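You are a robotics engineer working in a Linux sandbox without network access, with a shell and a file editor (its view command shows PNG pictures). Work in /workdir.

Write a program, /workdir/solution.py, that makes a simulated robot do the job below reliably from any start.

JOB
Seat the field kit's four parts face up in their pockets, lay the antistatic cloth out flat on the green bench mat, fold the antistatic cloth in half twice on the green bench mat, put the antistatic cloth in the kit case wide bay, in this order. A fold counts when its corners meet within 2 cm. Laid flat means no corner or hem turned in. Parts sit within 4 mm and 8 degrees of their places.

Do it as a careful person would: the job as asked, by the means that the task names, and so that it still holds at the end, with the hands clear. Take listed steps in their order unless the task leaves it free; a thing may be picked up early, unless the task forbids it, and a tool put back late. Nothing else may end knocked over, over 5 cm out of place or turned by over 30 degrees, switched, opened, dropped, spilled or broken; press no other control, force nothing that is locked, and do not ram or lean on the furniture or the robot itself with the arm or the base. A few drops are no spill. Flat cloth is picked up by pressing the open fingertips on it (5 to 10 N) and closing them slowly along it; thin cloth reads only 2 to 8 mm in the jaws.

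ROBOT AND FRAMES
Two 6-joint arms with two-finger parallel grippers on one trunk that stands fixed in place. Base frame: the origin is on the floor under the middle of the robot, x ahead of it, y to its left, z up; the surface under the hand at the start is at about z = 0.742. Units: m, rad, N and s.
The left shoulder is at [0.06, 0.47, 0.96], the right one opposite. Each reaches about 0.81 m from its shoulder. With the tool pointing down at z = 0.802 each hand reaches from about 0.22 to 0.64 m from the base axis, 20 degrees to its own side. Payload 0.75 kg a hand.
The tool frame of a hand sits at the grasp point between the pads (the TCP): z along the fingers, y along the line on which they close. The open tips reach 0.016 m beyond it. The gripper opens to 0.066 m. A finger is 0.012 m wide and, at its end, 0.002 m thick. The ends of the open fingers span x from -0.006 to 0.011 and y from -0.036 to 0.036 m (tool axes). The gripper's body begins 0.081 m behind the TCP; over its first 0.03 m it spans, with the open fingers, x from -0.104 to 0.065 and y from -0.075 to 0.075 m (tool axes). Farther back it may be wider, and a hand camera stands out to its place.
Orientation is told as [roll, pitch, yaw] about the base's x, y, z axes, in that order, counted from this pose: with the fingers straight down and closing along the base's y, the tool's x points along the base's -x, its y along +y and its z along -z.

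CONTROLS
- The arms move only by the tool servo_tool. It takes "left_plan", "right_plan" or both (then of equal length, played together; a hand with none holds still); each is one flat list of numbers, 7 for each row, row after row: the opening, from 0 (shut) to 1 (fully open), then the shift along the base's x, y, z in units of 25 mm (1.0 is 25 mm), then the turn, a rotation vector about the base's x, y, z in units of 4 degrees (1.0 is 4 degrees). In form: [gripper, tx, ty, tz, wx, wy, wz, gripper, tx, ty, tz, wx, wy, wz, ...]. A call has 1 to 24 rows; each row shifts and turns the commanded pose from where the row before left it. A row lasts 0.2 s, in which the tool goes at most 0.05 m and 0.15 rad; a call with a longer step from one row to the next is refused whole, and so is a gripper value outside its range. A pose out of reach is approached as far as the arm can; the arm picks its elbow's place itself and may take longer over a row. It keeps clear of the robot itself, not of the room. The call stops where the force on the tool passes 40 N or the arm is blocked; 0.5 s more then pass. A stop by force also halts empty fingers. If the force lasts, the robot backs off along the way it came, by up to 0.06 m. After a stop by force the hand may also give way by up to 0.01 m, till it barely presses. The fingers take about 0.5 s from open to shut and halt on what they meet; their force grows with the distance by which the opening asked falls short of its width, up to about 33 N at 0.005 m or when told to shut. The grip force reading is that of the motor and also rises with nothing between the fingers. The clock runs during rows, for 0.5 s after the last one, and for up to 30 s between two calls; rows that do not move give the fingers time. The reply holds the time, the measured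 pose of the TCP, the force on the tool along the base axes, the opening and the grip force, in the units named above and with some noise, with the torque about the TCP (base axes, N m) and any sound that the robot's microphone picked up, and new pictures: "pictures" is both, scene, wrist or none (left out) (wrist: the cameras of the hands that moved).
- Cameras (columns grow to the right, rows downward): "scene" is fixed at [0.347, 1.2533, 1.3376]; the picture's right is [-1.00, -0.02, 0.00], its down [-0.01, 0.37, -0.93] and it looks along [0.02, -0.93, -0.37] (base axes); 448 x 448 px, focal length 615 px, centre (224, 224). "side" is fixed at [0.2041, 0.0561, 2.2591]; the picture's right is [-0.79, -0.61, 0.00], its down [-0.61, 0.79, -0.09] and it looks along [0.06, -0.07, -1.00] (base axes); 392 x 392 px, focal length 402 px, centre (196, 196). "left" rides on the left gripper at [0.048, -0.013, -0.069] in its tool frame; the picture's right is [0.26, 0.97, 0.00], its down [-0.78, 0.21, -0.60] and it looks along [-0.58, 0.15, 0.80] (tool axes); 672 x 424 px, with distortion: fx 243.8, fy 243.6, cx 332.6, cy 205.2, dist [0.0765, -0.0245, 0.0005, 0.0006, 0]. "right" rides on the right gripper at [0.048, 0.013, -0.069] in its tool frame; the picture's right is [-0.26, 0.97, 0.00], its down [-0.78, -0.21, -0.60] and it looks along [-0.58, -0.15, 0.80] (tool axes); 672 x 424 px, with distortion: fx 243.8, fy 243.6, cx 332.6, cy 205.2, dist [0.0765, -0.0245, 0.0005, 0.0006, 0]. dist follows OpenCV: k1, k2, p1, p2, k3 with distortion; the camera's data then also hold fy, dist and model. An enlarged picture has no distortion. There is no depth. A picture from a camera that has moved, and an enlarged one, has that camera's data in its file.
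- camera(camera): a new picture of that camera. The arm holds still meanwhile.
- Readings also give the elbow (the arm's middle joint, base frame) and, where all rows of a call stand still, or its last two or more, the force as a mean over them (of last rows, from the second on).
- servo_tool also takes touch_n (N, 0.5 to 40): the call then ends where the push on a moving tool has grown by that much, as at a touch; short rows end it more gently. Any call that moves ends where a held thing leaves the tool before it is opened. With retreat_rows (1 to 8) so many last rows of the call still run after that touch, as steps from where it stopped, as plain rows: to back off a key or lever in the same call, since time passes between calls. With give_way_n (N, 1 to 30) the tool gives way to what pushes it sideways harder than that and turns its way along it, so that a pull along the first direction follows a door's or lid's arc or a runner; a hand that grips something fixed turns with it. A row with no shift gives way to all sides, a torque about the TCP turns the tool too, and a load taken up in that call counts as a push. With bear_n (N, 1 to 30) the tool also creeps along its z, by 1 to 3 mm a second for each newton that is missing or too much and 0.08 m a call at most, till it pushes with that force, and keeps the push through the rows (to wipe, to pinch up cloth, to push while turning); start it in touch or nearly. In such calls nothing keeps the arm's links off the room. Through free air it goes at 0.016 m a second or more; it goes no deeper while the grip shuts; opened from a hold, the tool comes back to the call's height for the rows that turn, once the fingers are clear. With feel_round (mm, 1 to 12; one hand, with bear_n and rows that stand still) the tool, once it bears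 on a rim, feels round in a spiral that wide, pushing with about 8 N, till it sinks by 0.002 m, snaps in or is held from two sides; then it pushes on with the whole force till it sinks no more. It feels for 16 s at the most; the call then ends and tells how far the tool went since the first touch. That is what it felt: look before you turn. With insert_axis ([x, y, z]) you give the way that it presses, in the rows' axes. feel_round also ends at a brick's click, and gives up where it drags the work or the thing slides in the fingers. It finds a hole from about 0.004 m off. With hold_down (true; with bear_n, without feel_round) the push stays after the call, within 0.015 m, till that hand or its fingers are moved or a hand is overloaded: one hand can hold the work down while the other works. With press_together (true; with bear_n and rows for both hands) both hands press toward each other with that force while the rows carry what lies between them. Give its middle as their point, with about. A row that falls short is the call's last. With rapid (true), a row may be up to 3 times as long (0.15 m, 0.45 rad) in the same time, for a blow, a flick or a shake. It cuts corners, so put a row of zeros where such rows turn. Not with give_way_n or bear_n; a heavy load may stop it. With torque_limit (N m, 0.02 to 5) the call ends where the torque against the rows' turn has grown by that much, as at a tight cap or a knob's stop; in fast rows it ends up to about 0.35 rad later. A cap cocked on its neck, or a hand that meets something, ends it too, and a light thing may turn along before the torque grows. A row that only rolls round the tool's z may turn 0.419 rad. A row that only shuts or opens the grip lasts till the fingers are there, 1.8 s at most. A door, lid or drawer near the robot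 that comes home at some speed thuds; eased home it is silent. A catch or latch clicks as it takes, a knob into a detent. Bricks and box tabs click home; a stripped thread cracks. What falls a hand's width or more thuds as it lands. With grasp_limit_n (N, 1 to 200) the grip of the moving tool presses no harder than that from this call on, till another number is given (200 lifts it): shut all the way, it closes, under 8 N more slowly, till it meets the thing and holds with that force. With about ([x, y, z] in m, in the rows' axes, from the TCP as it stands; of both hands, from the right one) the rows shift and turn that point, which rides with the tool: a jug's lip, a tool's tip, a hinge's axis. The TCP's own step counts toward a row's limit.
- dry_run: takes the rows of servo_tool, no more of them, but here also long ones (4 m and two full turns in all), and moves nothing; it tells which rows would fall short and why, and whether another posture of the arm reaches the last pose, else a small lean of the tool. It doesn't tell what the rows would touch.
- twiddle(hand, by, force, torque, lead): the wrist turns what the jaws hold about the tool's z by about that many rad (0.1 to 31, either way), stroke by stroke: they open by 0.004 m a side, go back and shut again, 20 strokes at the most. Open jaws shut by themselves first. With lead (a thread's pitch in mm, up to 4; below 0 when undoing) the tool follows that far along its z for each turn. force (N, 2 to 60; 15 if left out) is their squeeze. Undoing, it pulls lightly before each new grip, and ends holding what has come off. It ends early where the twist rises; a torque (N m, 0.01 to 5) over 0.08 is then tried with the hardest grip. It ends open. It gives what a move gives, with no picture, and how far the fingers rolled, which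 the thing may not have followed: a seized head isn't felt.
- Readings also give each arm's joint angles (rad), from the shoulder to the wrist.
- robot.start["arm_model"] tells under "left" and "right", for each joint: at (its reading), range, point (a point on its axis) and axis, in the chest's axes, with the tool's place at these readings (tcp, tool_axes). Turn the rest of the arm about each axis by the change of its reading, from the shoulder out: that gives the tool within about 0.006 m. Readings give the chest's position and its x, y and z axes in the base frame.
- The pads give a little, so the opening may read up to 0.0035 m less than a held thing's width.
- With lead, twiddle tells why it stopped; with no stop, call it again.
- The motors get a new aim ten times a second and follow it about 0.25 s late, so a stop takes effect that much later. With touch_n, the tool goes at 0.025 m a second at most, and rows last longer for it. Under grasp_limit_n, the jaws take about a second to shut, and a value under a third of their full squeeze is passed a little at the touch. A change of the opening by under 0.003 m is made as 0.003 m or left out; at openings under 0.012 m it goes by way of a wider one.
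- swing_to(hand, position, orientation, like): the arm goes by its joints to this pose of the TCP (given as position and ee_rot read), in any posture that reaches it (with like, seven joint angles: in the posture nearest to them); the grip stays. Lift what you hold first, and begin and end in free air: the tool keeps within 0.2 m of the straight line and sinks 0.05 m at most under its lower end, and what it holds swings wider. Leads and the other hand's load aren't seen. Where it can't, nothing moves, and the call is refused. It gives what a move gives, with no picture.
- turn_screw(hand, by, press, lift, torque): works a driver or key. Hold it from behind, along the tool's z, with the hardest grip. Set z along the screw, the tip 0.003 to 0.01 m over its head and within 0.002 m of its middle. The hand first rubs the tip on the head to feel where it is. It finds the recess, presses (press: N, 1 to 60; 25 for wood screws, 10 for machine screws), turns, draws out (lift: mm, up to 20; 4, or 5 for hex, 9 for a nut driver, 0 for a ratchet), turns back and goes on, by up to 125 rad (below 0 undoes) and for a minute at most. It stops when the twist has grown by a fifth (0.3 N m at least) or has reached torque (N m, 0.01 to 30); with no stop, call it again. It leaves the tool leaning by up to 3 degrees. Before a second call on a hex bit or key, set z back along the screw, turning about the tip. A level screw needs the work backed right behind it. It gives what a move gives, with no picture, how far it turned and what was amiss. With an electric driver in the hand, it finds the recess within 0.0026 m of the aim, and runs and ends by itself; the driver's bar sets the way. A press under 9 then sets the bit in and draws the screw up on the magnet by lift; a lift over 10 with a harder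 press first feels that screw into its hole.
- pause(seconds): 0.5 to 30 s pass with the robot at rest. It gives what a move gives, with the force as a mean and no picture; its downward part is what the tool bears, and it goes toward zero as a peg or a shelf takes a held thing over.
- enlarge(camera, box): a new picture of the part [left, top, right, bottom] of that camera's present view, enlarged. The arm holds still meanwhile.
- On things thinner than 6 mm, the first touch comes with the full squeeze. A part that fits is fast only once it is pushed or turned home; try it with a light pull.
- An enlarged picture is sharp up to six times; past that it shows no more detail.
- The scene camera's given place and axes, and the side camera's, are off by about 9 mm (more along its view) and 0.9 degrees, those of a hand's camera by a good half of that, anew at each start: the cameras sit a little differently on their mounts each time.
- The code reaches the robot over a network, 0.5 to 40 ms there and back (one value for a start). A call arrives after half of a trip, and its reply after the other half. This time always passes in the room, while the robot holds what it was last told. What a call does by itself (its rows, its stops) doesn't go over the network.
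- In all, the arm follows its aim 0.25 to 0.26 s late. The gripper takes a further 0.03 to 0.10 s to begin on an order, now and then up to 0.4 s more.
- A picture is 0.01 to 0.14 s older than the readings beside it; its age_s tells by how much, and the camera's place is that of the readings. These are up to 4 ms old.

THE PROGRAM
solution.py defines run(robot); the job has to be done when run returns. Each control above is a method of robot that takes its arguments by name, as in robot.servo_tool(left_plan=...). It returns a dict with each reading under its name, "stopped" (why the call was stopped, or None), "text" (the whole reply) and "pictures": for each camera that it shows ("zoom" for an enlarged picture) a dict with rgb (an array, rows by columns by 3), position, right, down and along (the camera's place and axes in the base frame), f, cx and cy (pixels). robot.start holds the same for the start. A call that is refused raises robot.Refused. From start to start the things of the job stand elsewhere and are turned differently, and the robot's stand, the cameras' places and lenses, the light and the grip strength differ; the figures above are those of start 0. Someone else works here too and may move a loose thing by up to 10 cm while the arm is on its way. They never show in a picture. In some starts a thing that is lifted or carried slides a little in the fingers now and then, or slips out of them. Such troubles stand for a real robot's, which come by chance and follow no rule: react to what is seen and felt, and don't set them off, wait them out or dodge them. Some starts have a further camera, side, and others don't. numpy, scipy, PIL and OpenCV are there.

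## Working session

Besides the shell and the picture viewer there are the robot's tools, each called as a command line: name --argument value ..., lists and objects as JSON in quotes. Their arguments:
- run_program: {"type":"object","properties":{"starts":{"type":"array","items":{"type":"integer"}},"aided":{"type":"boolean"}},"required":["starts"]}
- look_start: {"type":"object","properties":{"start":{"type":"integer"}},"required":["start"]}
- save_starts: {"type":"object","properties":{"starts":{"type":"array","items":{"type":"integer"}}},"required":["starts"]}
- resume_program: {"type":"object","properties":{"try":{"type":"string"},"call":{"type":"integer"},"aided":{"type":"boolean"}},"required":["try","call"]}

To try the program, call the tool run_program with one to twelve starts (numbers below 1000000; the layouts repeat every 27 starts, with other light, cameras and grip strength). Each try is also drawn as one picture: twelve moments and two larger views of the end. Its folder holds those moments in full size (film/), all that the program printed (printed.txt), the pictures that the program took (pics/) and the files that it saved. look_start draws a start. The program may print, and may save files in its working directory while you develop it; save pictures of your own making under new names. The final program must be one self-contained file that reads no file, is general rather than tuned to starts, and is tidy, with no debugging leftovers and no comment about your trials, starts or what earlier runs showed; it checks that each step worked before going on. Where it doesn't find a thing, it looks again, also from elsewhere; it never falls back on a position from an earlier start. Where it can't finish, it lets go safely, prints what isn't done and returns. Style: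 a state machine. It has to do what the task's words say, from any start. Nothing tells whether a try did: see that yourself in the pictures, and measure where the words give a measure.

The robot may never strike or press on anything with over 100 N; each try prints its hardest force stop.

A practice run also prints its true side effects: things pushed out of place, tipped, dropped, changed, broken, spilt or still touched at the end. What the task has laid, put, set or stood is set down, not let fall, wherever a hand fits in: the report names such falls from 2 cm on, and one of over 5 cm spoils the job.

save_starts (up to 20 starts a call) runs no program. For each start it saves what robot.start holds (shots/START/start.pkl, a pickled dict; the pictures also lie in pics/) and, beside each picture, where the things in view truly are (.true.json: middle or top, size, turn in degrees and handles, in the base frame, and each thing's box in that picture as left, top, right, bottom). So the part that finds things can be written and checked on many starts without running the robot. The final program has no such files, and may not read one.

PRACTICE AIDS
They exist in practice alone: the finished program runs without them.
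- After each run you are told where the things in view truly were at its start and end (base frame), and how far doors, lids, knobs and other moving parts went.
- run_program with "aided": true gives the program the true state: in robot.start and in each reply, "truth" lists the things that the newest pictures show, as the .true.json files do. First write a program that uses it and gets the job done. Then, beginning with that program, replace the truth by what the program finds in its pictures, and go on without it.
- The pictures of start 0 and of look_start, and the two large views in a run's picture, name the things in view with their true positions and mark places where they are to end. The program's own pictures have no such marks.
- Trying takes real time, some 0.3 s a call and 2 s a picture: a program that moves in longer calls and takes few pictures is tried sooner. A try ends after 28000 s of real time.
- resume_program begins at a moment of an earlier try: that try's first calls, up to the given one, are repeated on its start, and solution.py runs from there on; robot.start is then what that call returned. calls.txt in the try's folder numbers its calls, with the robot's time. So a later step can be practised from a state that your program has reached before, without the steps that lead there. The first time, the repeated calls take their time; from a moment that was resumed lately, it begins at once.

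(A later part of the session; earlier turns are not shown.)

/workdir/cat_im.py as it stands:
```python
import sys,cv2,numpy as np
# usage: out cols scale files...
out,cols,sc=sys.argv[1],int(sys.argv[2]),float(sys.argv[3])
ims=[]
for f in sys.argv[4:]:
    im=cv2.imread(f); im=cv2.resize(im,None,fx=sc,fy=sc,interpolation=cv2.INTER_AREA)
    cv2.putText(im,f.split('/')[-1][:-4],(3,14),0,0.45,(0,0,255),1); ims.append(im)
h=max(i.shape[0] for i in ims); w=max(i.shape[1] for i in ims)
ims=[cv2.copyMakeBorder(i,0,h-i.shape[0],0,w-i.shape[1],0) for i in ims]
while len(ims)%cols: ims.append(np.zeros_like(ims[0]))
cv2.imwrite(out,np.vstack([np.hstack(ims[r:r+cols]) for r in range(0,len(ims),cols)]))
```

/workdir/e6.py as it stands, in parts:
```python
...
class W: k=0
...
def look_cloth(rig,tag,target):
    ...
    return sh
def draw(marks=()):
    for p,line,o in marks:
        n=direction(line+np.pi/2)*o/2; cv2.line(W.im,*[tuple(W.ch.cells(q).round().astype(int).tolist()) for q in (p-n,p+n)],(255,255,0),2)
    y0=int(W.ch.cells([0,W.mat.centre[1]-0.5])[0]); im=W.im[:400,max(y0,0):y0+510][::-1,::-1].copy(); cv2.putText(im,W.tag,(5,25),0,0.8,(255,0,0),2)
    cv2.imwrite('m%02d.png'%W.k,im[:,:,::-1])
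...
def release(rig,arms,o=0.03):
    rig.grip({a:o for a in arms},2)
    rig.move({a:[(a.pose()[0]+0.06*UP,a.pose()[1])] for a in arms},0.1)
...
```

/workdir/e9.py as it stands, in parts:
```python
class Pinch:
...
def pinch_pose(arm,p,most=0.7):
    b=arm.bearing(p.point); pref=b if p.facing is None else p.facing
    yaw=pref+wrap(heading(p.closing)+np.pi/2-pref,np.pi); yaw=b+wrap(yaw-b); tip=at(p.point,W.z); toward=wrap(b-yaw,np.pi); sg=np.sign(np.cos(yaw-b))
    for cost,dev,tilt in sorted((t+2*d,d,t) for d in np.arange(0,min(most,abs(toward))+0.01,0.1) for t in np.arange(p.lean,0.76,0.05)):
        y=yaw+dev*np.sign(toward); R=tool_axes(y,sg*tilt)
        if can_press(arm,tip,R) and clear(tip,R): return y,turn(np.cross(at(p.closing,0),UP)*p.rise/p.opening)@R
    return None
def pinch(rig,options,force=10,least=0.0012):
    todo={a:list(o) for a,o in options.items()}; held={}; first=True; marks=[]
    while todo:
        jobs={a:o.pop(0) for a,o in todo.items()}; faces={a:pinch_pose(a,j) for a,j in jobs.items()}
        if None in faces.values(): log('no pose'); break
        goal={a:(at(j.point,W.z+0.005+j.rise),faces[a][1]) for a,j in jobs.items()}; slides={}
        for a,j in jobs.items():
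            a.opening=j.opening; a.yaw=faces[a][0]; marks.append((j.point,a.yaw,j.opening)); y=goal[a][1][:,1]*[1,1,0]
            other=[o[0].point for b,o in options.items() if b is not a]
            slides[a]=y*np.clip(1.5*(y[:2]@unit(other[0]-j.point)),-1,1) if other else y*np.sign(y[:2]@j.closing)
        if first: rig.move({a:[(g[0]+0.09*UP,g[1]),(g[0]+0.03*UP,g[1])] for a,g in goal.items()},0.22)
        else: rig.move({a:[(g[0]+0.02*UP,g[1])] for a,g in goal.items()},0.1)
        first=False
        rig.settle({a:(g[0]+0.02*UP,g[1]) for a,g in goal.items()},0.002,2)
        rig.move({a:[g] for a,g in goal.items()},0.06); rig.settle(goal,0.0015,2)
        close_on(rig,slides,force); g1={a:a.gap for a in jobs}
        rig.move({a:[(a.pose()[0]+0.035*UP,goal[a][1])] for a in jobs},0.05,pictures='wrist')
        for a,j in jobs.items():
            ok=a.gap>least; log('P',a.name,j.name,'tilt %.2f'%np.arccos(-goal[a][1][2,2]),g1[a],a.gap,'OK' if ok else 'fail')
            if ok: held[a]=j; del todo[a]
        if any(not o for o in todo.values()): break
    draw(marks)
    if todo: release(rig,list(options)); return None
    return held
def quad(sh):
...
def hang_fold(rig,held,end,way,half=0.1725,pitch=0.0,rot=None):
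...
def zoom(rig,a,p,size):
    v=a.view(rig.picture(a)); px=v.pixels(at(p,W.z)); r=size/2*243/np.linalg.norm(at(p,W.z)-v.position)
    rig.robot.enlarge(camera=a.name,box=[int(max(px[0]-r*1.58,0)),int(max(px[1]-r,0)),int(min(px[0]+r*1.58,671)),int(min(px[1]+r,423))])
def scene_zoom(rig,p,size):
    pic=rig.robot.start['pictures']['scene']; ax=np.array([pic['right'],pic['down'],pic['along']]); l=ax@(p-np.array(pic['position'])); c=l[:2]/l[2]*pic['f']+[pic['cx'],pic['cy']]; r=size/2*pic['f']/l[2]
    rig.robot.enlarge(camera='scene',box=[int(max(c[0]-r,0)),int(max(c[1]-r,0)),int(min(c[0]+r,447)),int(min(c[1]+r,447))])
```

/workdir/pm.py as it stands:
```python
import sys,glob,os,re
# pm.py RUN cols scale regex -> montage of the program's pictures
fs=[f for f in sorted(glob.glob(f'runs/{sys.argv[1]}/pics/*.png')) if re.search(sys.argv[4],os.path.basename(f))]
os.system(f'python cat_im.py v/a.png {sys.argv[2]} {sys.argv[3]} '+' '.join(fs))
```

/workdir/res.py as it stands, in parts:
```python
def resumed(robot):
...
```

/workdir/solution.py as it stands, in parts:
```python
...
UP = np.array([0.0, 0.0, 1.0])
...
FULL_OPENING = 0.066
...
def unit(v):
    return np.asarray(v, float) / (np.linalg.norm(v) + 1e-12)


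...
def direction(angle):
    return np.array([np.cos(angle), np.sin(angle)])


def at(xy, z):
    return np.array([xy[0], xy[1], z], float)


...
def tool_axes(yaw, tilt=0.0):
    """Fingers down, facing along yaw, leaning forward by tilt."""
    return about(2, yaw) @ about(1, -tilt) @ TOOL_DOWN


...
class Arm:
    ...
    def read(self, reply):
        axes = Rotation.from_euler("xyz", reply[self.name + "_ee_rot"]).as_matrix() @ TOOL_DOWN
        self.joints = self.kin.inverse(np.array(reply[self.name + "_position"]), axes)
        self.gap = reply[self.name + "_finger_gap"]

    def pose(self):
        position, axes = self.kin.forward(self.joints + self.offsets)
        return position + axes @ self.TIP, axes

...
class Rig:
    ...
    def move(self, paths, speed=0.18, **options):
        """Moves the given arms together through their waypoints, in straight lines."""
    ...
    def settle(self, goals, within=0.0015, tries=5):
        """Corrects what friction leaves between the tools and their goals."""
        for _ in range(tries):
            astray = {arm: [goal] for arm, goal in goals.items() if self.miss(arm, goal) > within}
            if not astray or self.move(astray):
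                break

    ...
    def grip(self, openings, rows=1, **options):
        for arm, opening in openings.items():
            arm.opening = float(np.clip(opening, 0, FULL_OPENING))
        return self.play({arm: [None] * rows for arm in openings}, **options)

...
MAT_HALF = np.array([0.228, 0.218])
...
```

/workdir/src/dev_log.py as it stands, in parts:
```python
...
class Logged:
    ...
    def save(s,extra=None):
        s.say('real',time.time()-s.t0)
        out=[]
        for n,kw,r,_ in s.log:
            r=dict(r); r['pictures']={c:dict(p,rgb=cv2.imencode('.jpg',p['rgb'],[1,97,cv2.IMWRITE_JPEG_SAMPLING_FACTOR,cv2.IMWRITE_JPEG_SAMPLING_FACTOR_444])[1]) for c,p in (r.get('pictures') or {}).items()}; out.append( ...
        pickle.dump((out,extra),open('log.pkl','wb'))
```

View /workdir/v/a.png

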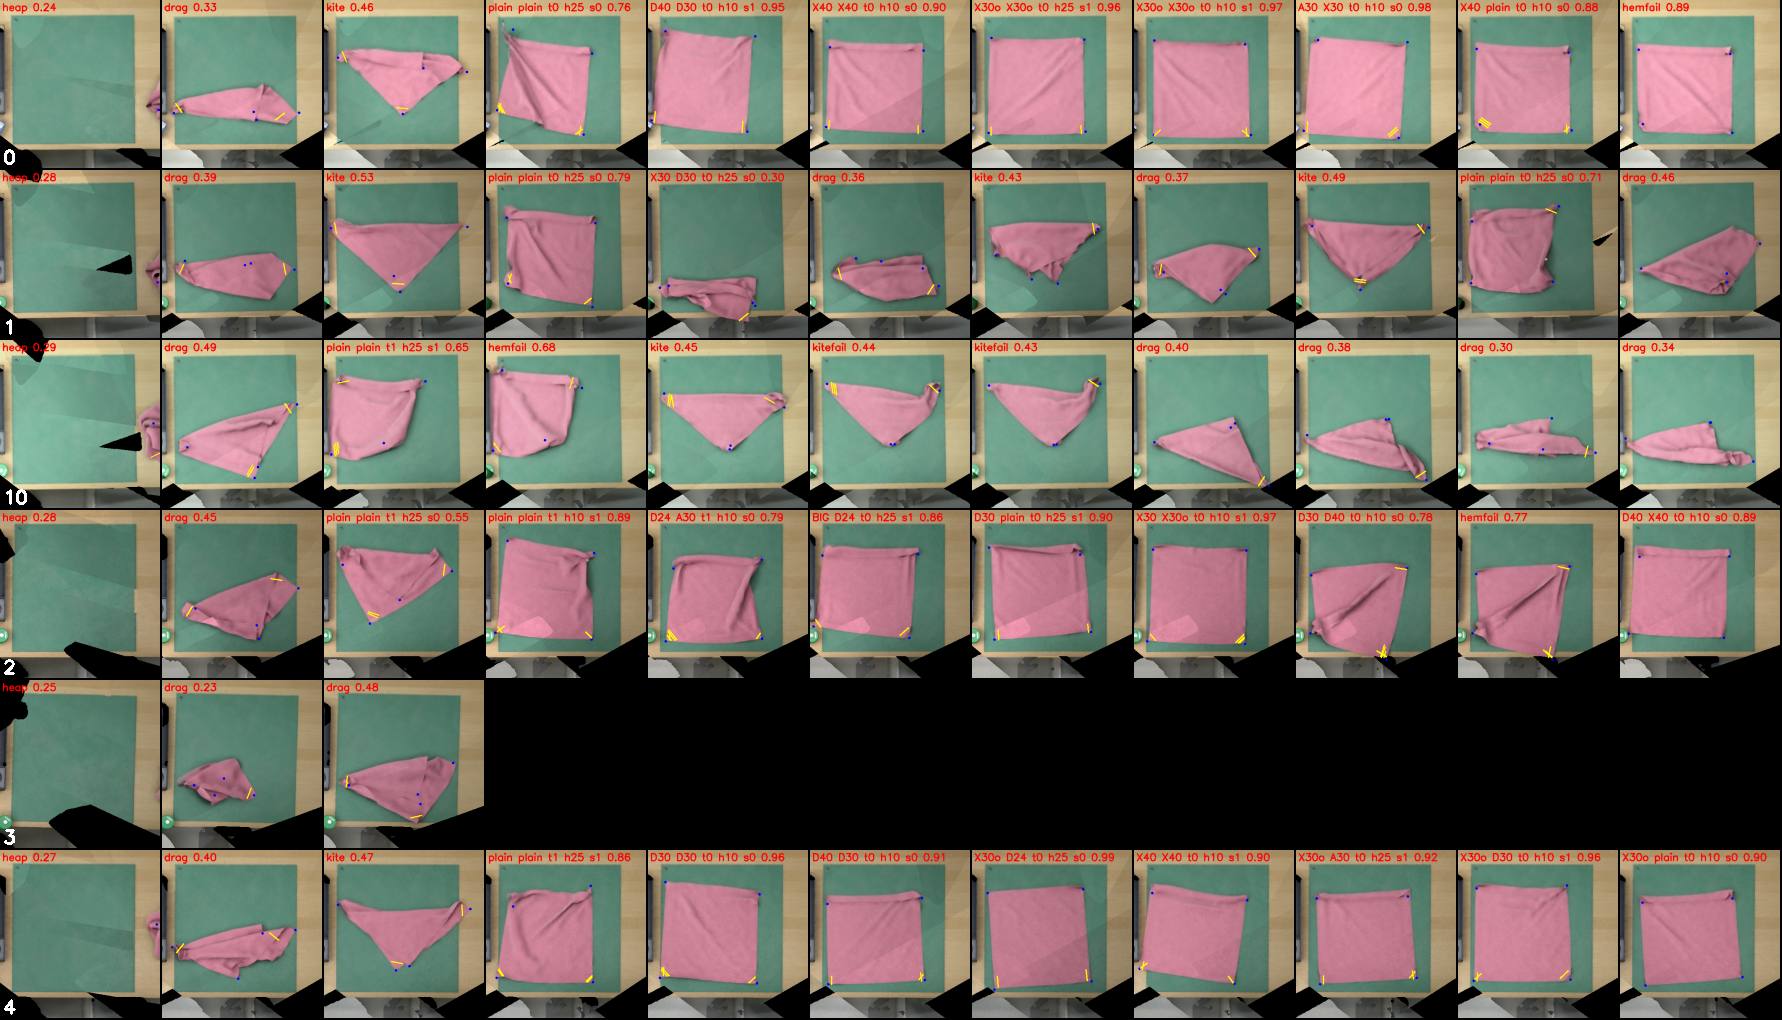

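```bash
cd /workdir; cat >> e9.py <<'E'
def K(robot): return (np.array(robot.truth['antistatic cloth']['own_corners'])*1e3-[0,0,742]).round().astype(int).tolist()
def close_on(rig,slides,force,limit=200):
    A=list(slides); rig.grip({a:a.opening for a in A},6,bear_n=force)
    start={a:a.pose()[0] for a in A}; wide={a:a.opening for a in A}; led={a:np.zeros(3) for a in A}; n=int(np.ceil(max(wide.values())/0.009)); trace=[]
    for k in range(0 if any(s.any() for s in slides.values()) else 1,n+1):
        plans={}
        for a in A:
            behind=slides[a]*wide[a]/2*max(k-1,0)/n-(a.pose()[0]-start[a])*[1,1,0]
            step=slides[a]*(0.008 if k==0 else wide[a]/2/n)+0.7*behind+[0,0,1e-4]; led[a]+=step; o=wide[a]*(1-k/n)
            plans[a.name+'_plan']=[float(x) for q in ((a.opening+o)/2,o) for x in (q/FULL_OPENING,*(step/0.05),0,0,0)]; a.opening=o
        r=rig.robot.servo_tool(**plans,bear_n=force,grasp_limit_n=limit)
        for a in A:
            a.read(r)
            if r['stopped']: led[a]=(a.pose()[0]-start[a])
        trace.append([(round(a.gap*1e3),round(float((a.pose()[0]-start[a])@slides[a])*1e3)) for a in A])
    plans={a.name+'_plan':[0,*[float(x) for x in ((a.pose()[0]-start[a]-led[a])*[0.8,0.8,0]+[0,0,0.006])/0.025],0,0,0]+[0,0,0,1e-3,0,0,0]*2 for a in A}
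    r=rig.robot.servo_tool(**plans)
    for a in A: a.read(r)
    log('close',trace,[a.gap for a in A])
def rub(rig,a,p,d,force=4,opening=0.04,closing=None):
    j=Pinch(p,np.array([d[1],-d[0]]) if closing is None else closing,max(opening,1e-3)); yaw,Q=pinch_pose(a,j); g=at(p,W.z+0.012),Q; a.opening=opening
    rig.move({a:[(g[0]+0.06*UP,Q),(g[0]+0.01*UP,Q)]}); rig.move({a:[g]},0.06)
    rig.grip({a:opening},5,bear_n=force); p0=a.pose()[0]; u=at(unit(d),0)
    for k in range(8):
        left=np.linalg.norm(d)-(a.pose()[0]-p0)@u
        if left<0.002: break
        s=u*min(left+0.002,0.03)/2/0.025
        r=rig.robot.servo_tool(**{a.name+'_plan':[float(x) for x in (opening/FULL_OPENING,*s,0,0,0)]*2},bear_n=force); a.read(r)
    rig.move({a:[(a.pose()[0]+0.08*UP-0.01*u,Q)]},0.1,pictures='wrist'); log('rubbed',K(rig.robot))
E
sed -i 's/def pinch(rig,options,force=10,least=0.0012):/def pinch(rig,options,force=10,least=0.0012,limit=200):/; s/close_on(rig,slides,force); g1/close_on(rig,slides,force,limit); g1/' e9.py
cat > e11m.py <<'E'
WHICH=4
def run(robot):
    global log
    robot=Logged(robot); log=robot.say; rig=resumed(robot); L,R=rig.arms
    try:
        nl,nr,fr,fl=np.array([[0.2858,0.0917],[0.3081,-0.2491],[0.6532,-0.2217],[0.6273,0.1131]])
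        scene_zoom(rig,at(fr,W.z),0.12)
        d=unit(fr-nl); rub(rig,R,fr-0.05*d,0.065*d,2,0.0); scene_zoom(rig,at(fr,W.z),0.12)
        for lim,o,arm in ((3,0.034,R),(200,0.034,L),(3,0.044,R),(3,0.044,L)):
            k=np.array(robot.truth['antistatic cloth']['own_corners'])[:,:2]; c,f,s=(k[2],k[1],k[3]) if arm is R else (k[3],k[0],k[2])
            u,v=unit(f-c),unit(s-c)
            held=pinch(rig,{arm:[Pinch(c+(o/2-0.006)*u+0.011*v,u,o,0.0015,'X %s %s'%(lim,o))]},8,limit=lim)
            if not held: continue
            p,Q=arm.pose(); rig.move({arm:[(p+0.04*UP,Q)]},0.06); scene_zoom(rig,p+0.02*UP,0.12)
            rig.move({arm:[(at(c+0.004*u+0.011*v,W.z+0.015),Q)]},0.06); release(rig,[arm]); rig.grip({arm:0.03},1,pictures='wrist'); log(K(robot)); scene_zoom(rig,at(c,W.z+0.01),0.12)
    finally: robot.save({a.name:(a.offsets,a.mount,a.gains) for a in rig.arms})
E
cat src/[1-4]*.py src/dev_log.py e4.py e6.py e8.py e9.py res.py e11m.py > solution.py
```

```text
(no output)
```

resume_program --try "011_start4" --call 199 --aided true

```text
start 4: the program crashed; ended at 314 s after 27 calls; force stops 0; side effects: fk cloth is still touched; picture: runs/020_start4/film.png
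truly, at the start (base frame, m): strap tester middle [0.316, 0.225, 0.757], turned 111.0 degrees; earthing block middle [0.443, 0.462, 0.759], turned -124.0 degrees; fuse pack middle [0.331, 0.481, 0.757], turned 179.0 degrees; cord reel middle [0.303, 0.305, 0.756], turned 123.0 degrees; antistatic cloth middle [0.511, -0.452, 0.757], its own corners [[0.38, -0.437, 0.741], [0.513, -0.388, 0.741], [0.569, -0.545, 0.741], [0.492, -0.563, 0.741]], 27% lying open; green bench mat top [0.5, -0.09, 0.742], turned -90.0 degrees; kit case wide bay top [0.565, 0.272, 0.744], turned -90.0 degrees; kit case middle [0.528, 0.272, 0.753], turned -180.0 degrees
truly, at the end (base frame, m): strap tester middle [0.316, 0.225, 0.757], turned 111.0 degrees; earthing block middle [0.443, 0.462, 0.759], turned -124.0 degrees; fuse pack middle [0.331, 0.481, 0.757], turned 179.0 degrees; cord reel middle [0.303, 0.305, 0.756], turned 123.0 degrees; antistatic cloth middle [0.494, -0.088, 0.748], its own corners [[0.651, 0.096, 0.743], [0.665, -0.249, 0.758], [0.361, -0.272, 0.789], [0.306, 0.064, 0.743]], 96% lying open; green bench mat top [0.5, -0.09, 0.742], turned -90.0 degrees; kit case wide bay top [0.565, 0.272, 0.744], turned -90.0 degrees
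Traceback (most recent call last):
  File "solution.py", line 961, in run
    held=pinch(rig,{arm:[Pinch(c+(o/2-0.006)*u+0.011*v,u,o,0.0015,'X %s %s'%(lim,o))]},8,limit=lim)
  File "solution.py", line 874, in pinch
    draw(marks)
    ~~~~^^^^^^^
  File "solution.py", line 618, in draw
    n=direction(line+np.pi/2)*o/2; cv2.line(W.im,*[tuple(W.ch.cells(q).round().astype(int).tolist()) for q in (p-n,p+n)],(255,255,0),2)
                                            ^^^^
AttributeError: type object 'W' has no attribute 'im'
```

```bash
cd /workdir; cat runs/020_start4/log.txt | cut -c1-150 | grep -v area; python pm.py 020_start4 6 0.6 'zoom'
```

```text
14 t296 rubbed [[651, 96, 1], [672, -246, 16], [340, -271, 6], [306, 71, 1]]
26 t313 close [[(35, 1)], [(24, 8)], [(16, 11)], [(7, 15)], [(3, 16)]] [0.0027]
27 t314 P right X 3 0.034 tilt 0.04 0.0027 0.0027 OK
27 t314 real 41.2966
```

View /workdir/v/a.png

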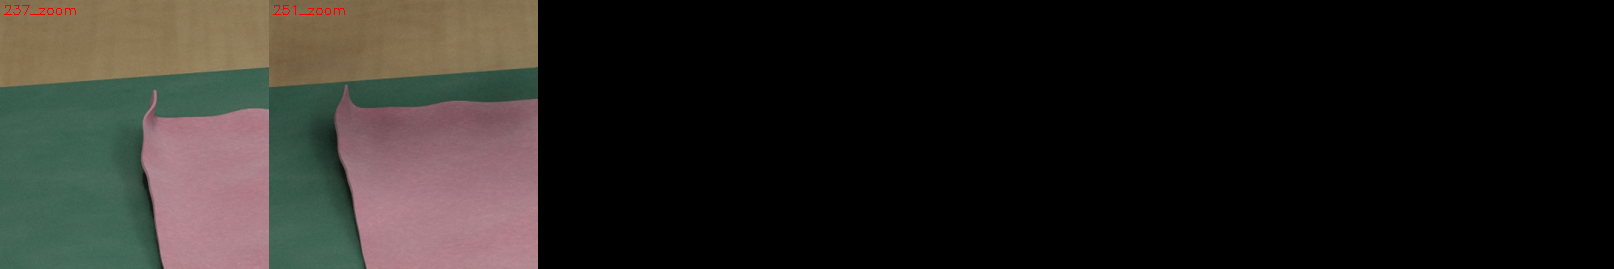

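```bash
cd /workdir; python - <<'E'
s=open('e6.py').read()
s=s.replace("def draw(marks=()):\n","def draw(marks=()):\n    if not hasattr(W,'im'): return\n"); open('e6.py','w').write(s)
s=open('e11m.py').read()
s=s.replace("d=unit(fr-nl); rub(rig,R,fr-0.05*d,0.065*d,2,0.0); scene_zoom(rig,at(fr,W.z),0.12)","""d=unit(fr-nl); Q=pinch_pose(R,Pinch(fr,np.array([d[1],-d[0]]),0.01))[1]; R.opening=0.004
        rig.move({R:[(at(fr-0.05*d,W.z+0.06),Q),(at(fr-0.05*d,W.z+0.016),Q)]}); rig.settle({R:(at(fr-0.05*d,W.z+0.012),Q)}); g=at(fr-0.008*d,W.z+0.008),Q; rig.move({R:[g]},0.04); rig.settle({R:g}); scene_zoom(rig,at(fr,W.z),0.12)
        rig.grip({R:0.004},6,bear_n=5); scene_zoom(rig,at(fr,W.z),0.12); rig.move({R:[(R.pose()[0]+0.08*UP,Q)]},pictures='wrist'); log(K(robot)); scene_zoom(rig,at(fr,W.z),0.12)""")
open('e11m.py','w').write(s)
E
cat src/[1-4]*.py src/dev_log.py e4.py e6.py e8.py e9.py res.py e11m.py > solution.py
```

```text
(no output)
```

resume_program --try "011_start4" --call 199 --aided true

```text
start 4: the program ran to its end; ended at 387 s after 98 calls; force stops 0; side effects: none; picture: runs/021_start4/film.png
truly, at the start (base frame, m): strap tester middle [0.316, 0.225, 0.757], turned 111.0 degrees; earthing block middle [0.443, 0.462, 0.759], turned -124.0 degrees; fuse pack middle [0.331, 0.481, 0.757], turned 179.0 degrees; cord reel middle [0.303, 0.305, 0.756], turned 123.0 degrees; antistatic cloth middle [0.511, -0.452, 0.757], its own corners [[0.38, -0.437, 0.741], [0.513, -0.388, 0.741], [0.569, -0.545, 0.741], [0.492, -0.563, 0.741]], 27% lying open; green bench mat top [0.5, -0.09, 0.742], turned -90.0 degrees; kit case wide bay top [0.565, 0.272, 0.744], turned -90.0 degrees; kit case middle [0.528, 0.272, 0.753],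 turned -180.0 degrees
truly, at the end (base frame, m): strap tester middle [0.316, 0.225, 0.757], turned 111.0 degrees; earthing block middle [0.443, 0.462, 0.759], turned -124.0 degrees; fuse pack middle [0.331, 0.481, 0.757], turned 179.0 degrees; cord reel middle [0.303, 0.305, 0.756], turned 123.0 degrees; antistatic cloth middle [0.425, -0.075, 0.746], its own corners [[0.572, 0.105, 0.743], [0.594, -0.239, 0.758], [0.261, -0.241, 0.748], [0.248, 0.069, 0.738]], 91% lying open; green bench mat top [0.5, -0.09, 0.742], turned -90.0 degrees; kit case wide bay top [0.565, 0.272, 0.744], turned -90.0 degrees; kit case middle [0.529, 0.272, 0.753], turned -180.0 degrees
```

```bash
cd /workdir; cat runs/021_start4/log.txt | cut -c1-150 | grep -v area; python pm.py 021_start4 6 0.6 'zoom'
```

```text
15 t295 [[626, 116, 1], [646, -227, 14], [311, -254, 4], [281, 92, 1]]
28 t315 close [[(34, 3)], [(24, 10)], [(17, 13)], [(9, 17)], [(9, 17)]] [0.0027]
29 t317 P right X 3 0.034 tilt 0.04 0.0027 0.0027 OK
35 t323 [[622, 109, 1], [626, -236, 14], [300, -253, 16], [280, 69, 1]]
48 t337 close [[(35, 0)], [(26, 8)], [(17, 11)], [(9, 11)], [(2, 17)]] [0.0017]
49 t338 P left X 200 0.034 tilt 0.04 0.0017 0.0017 OK
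55 t344 [[598, 111, 1], [626, -233, 15], [293, -245, 7], [273, 74, 1]]
70 t358 close [[(44, 0)], [(35, 6)], [(25, 11)], [(16, 15)], [(8, 18)], [(3, 21)]] [0.0027]
71 t360 P right X 3 0.044 tilt 0.03 0.0027 0.0027 OK
77 t366 [[599, 102, 1], [594, -243, 14], [275, -254, 24], [267, 59, -1]]
90 t378 close [[(43, 0)], [(35, 5)], [(24, 10)], [(18, 14)], [(9, 17)], [(3, 18)]] [0.0034]
91 t380 P left X 3 0.044 tilt 0.03 0.0034 0.002 OK
97 t387 [[572, 105, 1], [594, -239, 16], [261, -241, 6], [248, 69, -4]]
98 t387 real 171.0556
```

View /workdir/v/a.png

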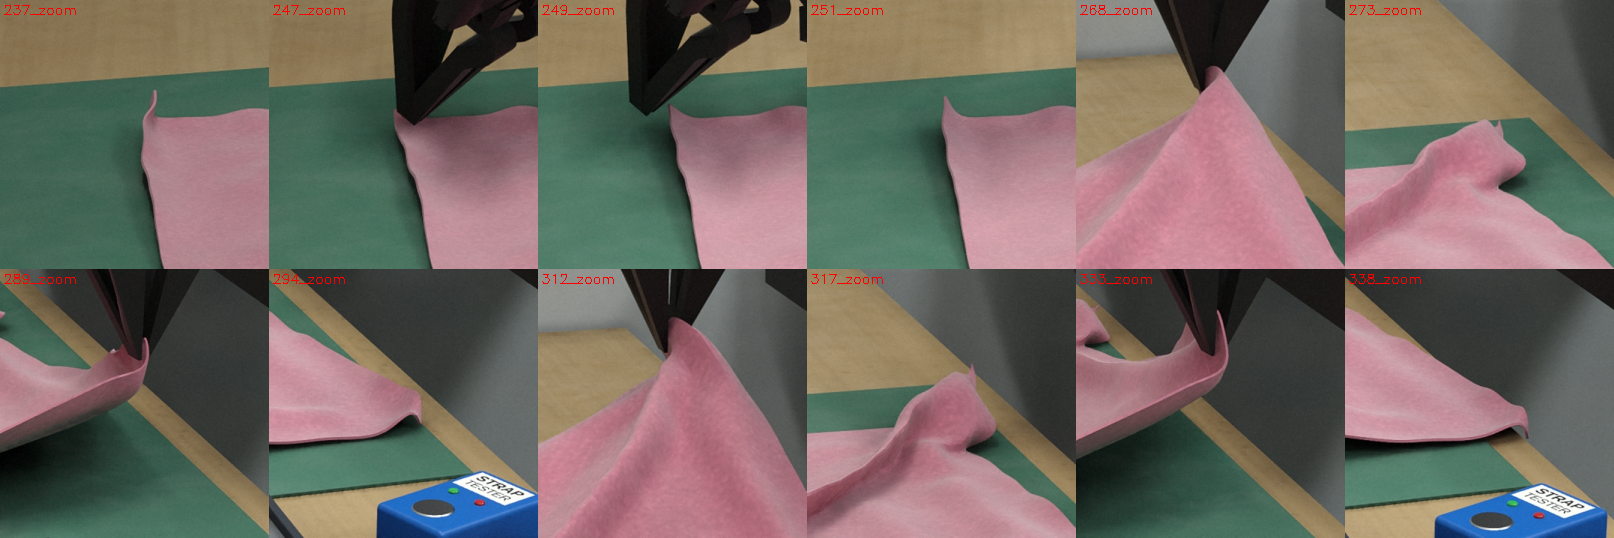

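```bash
cd /workdir
cat > e11m.py <<'E'
WHICH=4
def run(robot):
    global log
    robot=Logged(robot); log=robot.say; rig=resumed(robot); L,R=rig.arms
    try:
        near=W.mat.centre[0]-MAT_HALF[0]; left=W.mat.centre[1]+MAT_HALF[1]
        rub(rig,R,np.array([0.40,-0.065]),np.array([-0.010,0]),3,0.06)
        sh=look_cloth(rig,'fold1',W.mat.centre+[-0.1,0]); nl,nr,fr,fl=quad(sh); log('quad',nl,nr,fr,fl)
        mn,mf=(nl+nr)/2,(fl+fr)/2; u=unit(mf-mn); v=np.array([u[1],-u[0]]); zoom(rig,R,mf,0.15)
        rig.move({R:[(at(mf,W.z+0.05),tool_axes(0))]}); rig.grip({R:FULL_OPENING},2,pictures='wrist')
        opt={R:[Pinch(mf+i*u,v,o,0.0,'margin',0.0) for i,o in((-0.001,0.036),(-0.003,0.040),(-0.003,0.046))]}
        h2=pinch(rig,opt,10); scene_zoom(rig,at(mf,W.z+0.02),0.12)
        rig.move({R:[(at(mf,W.z+0.012),R.pose()[1])]},0.05)
        opt={L:[Pinch(mn+i*u,u,o,0.0015,'scoopfold',None,0.35) for i,o in((0.008,0.030),(0.012,0.038))]}
        held=pinch(rig,opt,8); held.update(h2)
        way=direction(np.radians(15))
        hang_fold(rig,held,np.array([near+0.23,-0.01]),way,rot=-1.3)
        sh=look_cloth(rig,'fold2',W.mat.centre+[-0.05,0.03]); zoom(rig,R,sh.centre+[0.03,0],0.3); scene_zoom(rig,at(sh.centre,W.z),0.3)
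    finally: robot.save({a.name:(a.offsets,a.mount,a.gains) for a in rig.arms})
E
sed -i 's/if other else y\*np.sign(y\[:2\]@j.closing)/if other else y*np.sign(y[:2]@j.closing)*(j.rise>0)/' e9.py
cat src/[1-4]*.py src/dev_log.py e4.py e6.py e8.py e9.py res.py e11m.py > solution.py
```

```text
(no output)
```

resume_program --try "012_start4" --call 238 --aided true

```text
start 4: the program ran to its end; ended at 433 s after 87 calls; force stops 0; side effects: none; picture: runs/022_start4/film.png
truly, at the start (base frame, m): strap tester middle [0.316, 0.225, 0.757], turned 111.0 degrees; earthing block middle [0.443, 0.462, 0.759], turned -124.0 degrees; fuse pack middle [0.331, 0.481, 0.757], turned 179.0 degrees; cord reel middle [0.303, 0.305, 0.756], turned 123.0 degrees; antistatic cloth middle [0.511, -0.452, 0.757], its own corners [[0.38, -0.437, 0.741], [0.513, -0.388, 0.741], [0.569, -0.545, 0.741], [0.492, -0.563, 0.741]], 27% lying open; green bench mat top [0.5, -0.09, 0.742], turned -90.0 degrees; kit case wide bay top [0.565, 0.272, 0.744], turned -90.0 degrees; kit case middle [0.528, 0.272, 0.753], turned -180.0 degrees
truly, at the end (base frame, m): strap tester middle [0.316, 0.225, 0.757], turned 111.0 degrees; earthing block middle [0.443, 0.462, 0.759], turned -124.0 degrees; fuse pack middle [0.331, 0.481, 0.757], turned 179.0 degrees; cord reel middle [0.303, 0.305, 0.756], turned 123.0 degrees; antistatic cloth middle [0.431, -0.02, 0.752], its own corners [[0.408, -0.096, 0.743], [0.347, -0.103, 0.755], [0.369, -0.134, 0.743], [0.382, -0.122, 0.743]], 27% lying open; green bench mat top [0.5, -0.09, 0.742], turned -90.0 degrees; kit case wide bay top [0.565, 0.272, 0.744], turned -90.0 degrees
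```

```bash
cd /workdir; cat runs/022_start4/log.txt | cut -c1-150 | grep -v area; python pm.py 022_start4 5 0.55 'zoom|scene|right'
```

```text
8 t343 rubbed [[454, 99, 3], [441, -227, 22], [459, -237, 5], [456, 109, 2]]
15 t349 fold1 [[0.454, 0.099, 0.745], [0.441, -0.227, 0.764], [0.459, -0.237, 0.747], [0.456, 0.109, 0.744]] 0.5 0.764
15 t349 quad [0.2876 0.1046] [ 0.2904 -0.2362] [ 0.4616 -0.2338] [0.456  0.1065]
25 t360 STOP stopped in row 1 (right hand): the held thing left the tool; the commanded pose is now the measured one
29 t364 close [[(29, 0)], [(17, 0)], [(8, 0)], [(0, 0)]] [0.0]
30 t366 P right margin tilt 0.00 0.0 0.0 fail
39 t375 STOP stopped in row 2 (right hand): the held thing left the tool; the commanded pose is now the measured one
43 t379 close [[(32, 0)], [(24, 0)], [(14, 0)], [(8, 0)], [(3, 0)]] [0.0027]
44 t381 P right margin tilt 0.00 0.0027 0.0027 OK
58 t396 close [[(30, 2)], [(23, 4)], [(15, 7)], [(8, 6)], [(0, 8)]] [0.0]
59 t397 STOP stopped in row 4 (left hand): the held thing left the tool; the commanded pose is now the measured one
59 t397 P left scoopfold tilt 0.35 0.0 0.0 fail
69 t408 STOP stopped in row 2 (left hand): the held thing left the tool; the commanded pose is now the measured one
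71 t410 close [[(38, 2)], [(30, 5)], [(22, 8)], [(14, 8)], [(12, 6)], [(2, 11)]] [0.0017]
72 t411 P left scoopfold tilt 0.35 0.0017 0.0017 OK
72 t411 span 0.1455
74 t418 hung [0.0017, 0.0024]
84 t432 fold2 [[0.408, -0.096, 0.743], [0.347, -0.103, 0.755], [0.369, -0.134, 0.743], [0.382, -0.122, 0.743]] 0.27 0.772
87 t432 real 218.887
```

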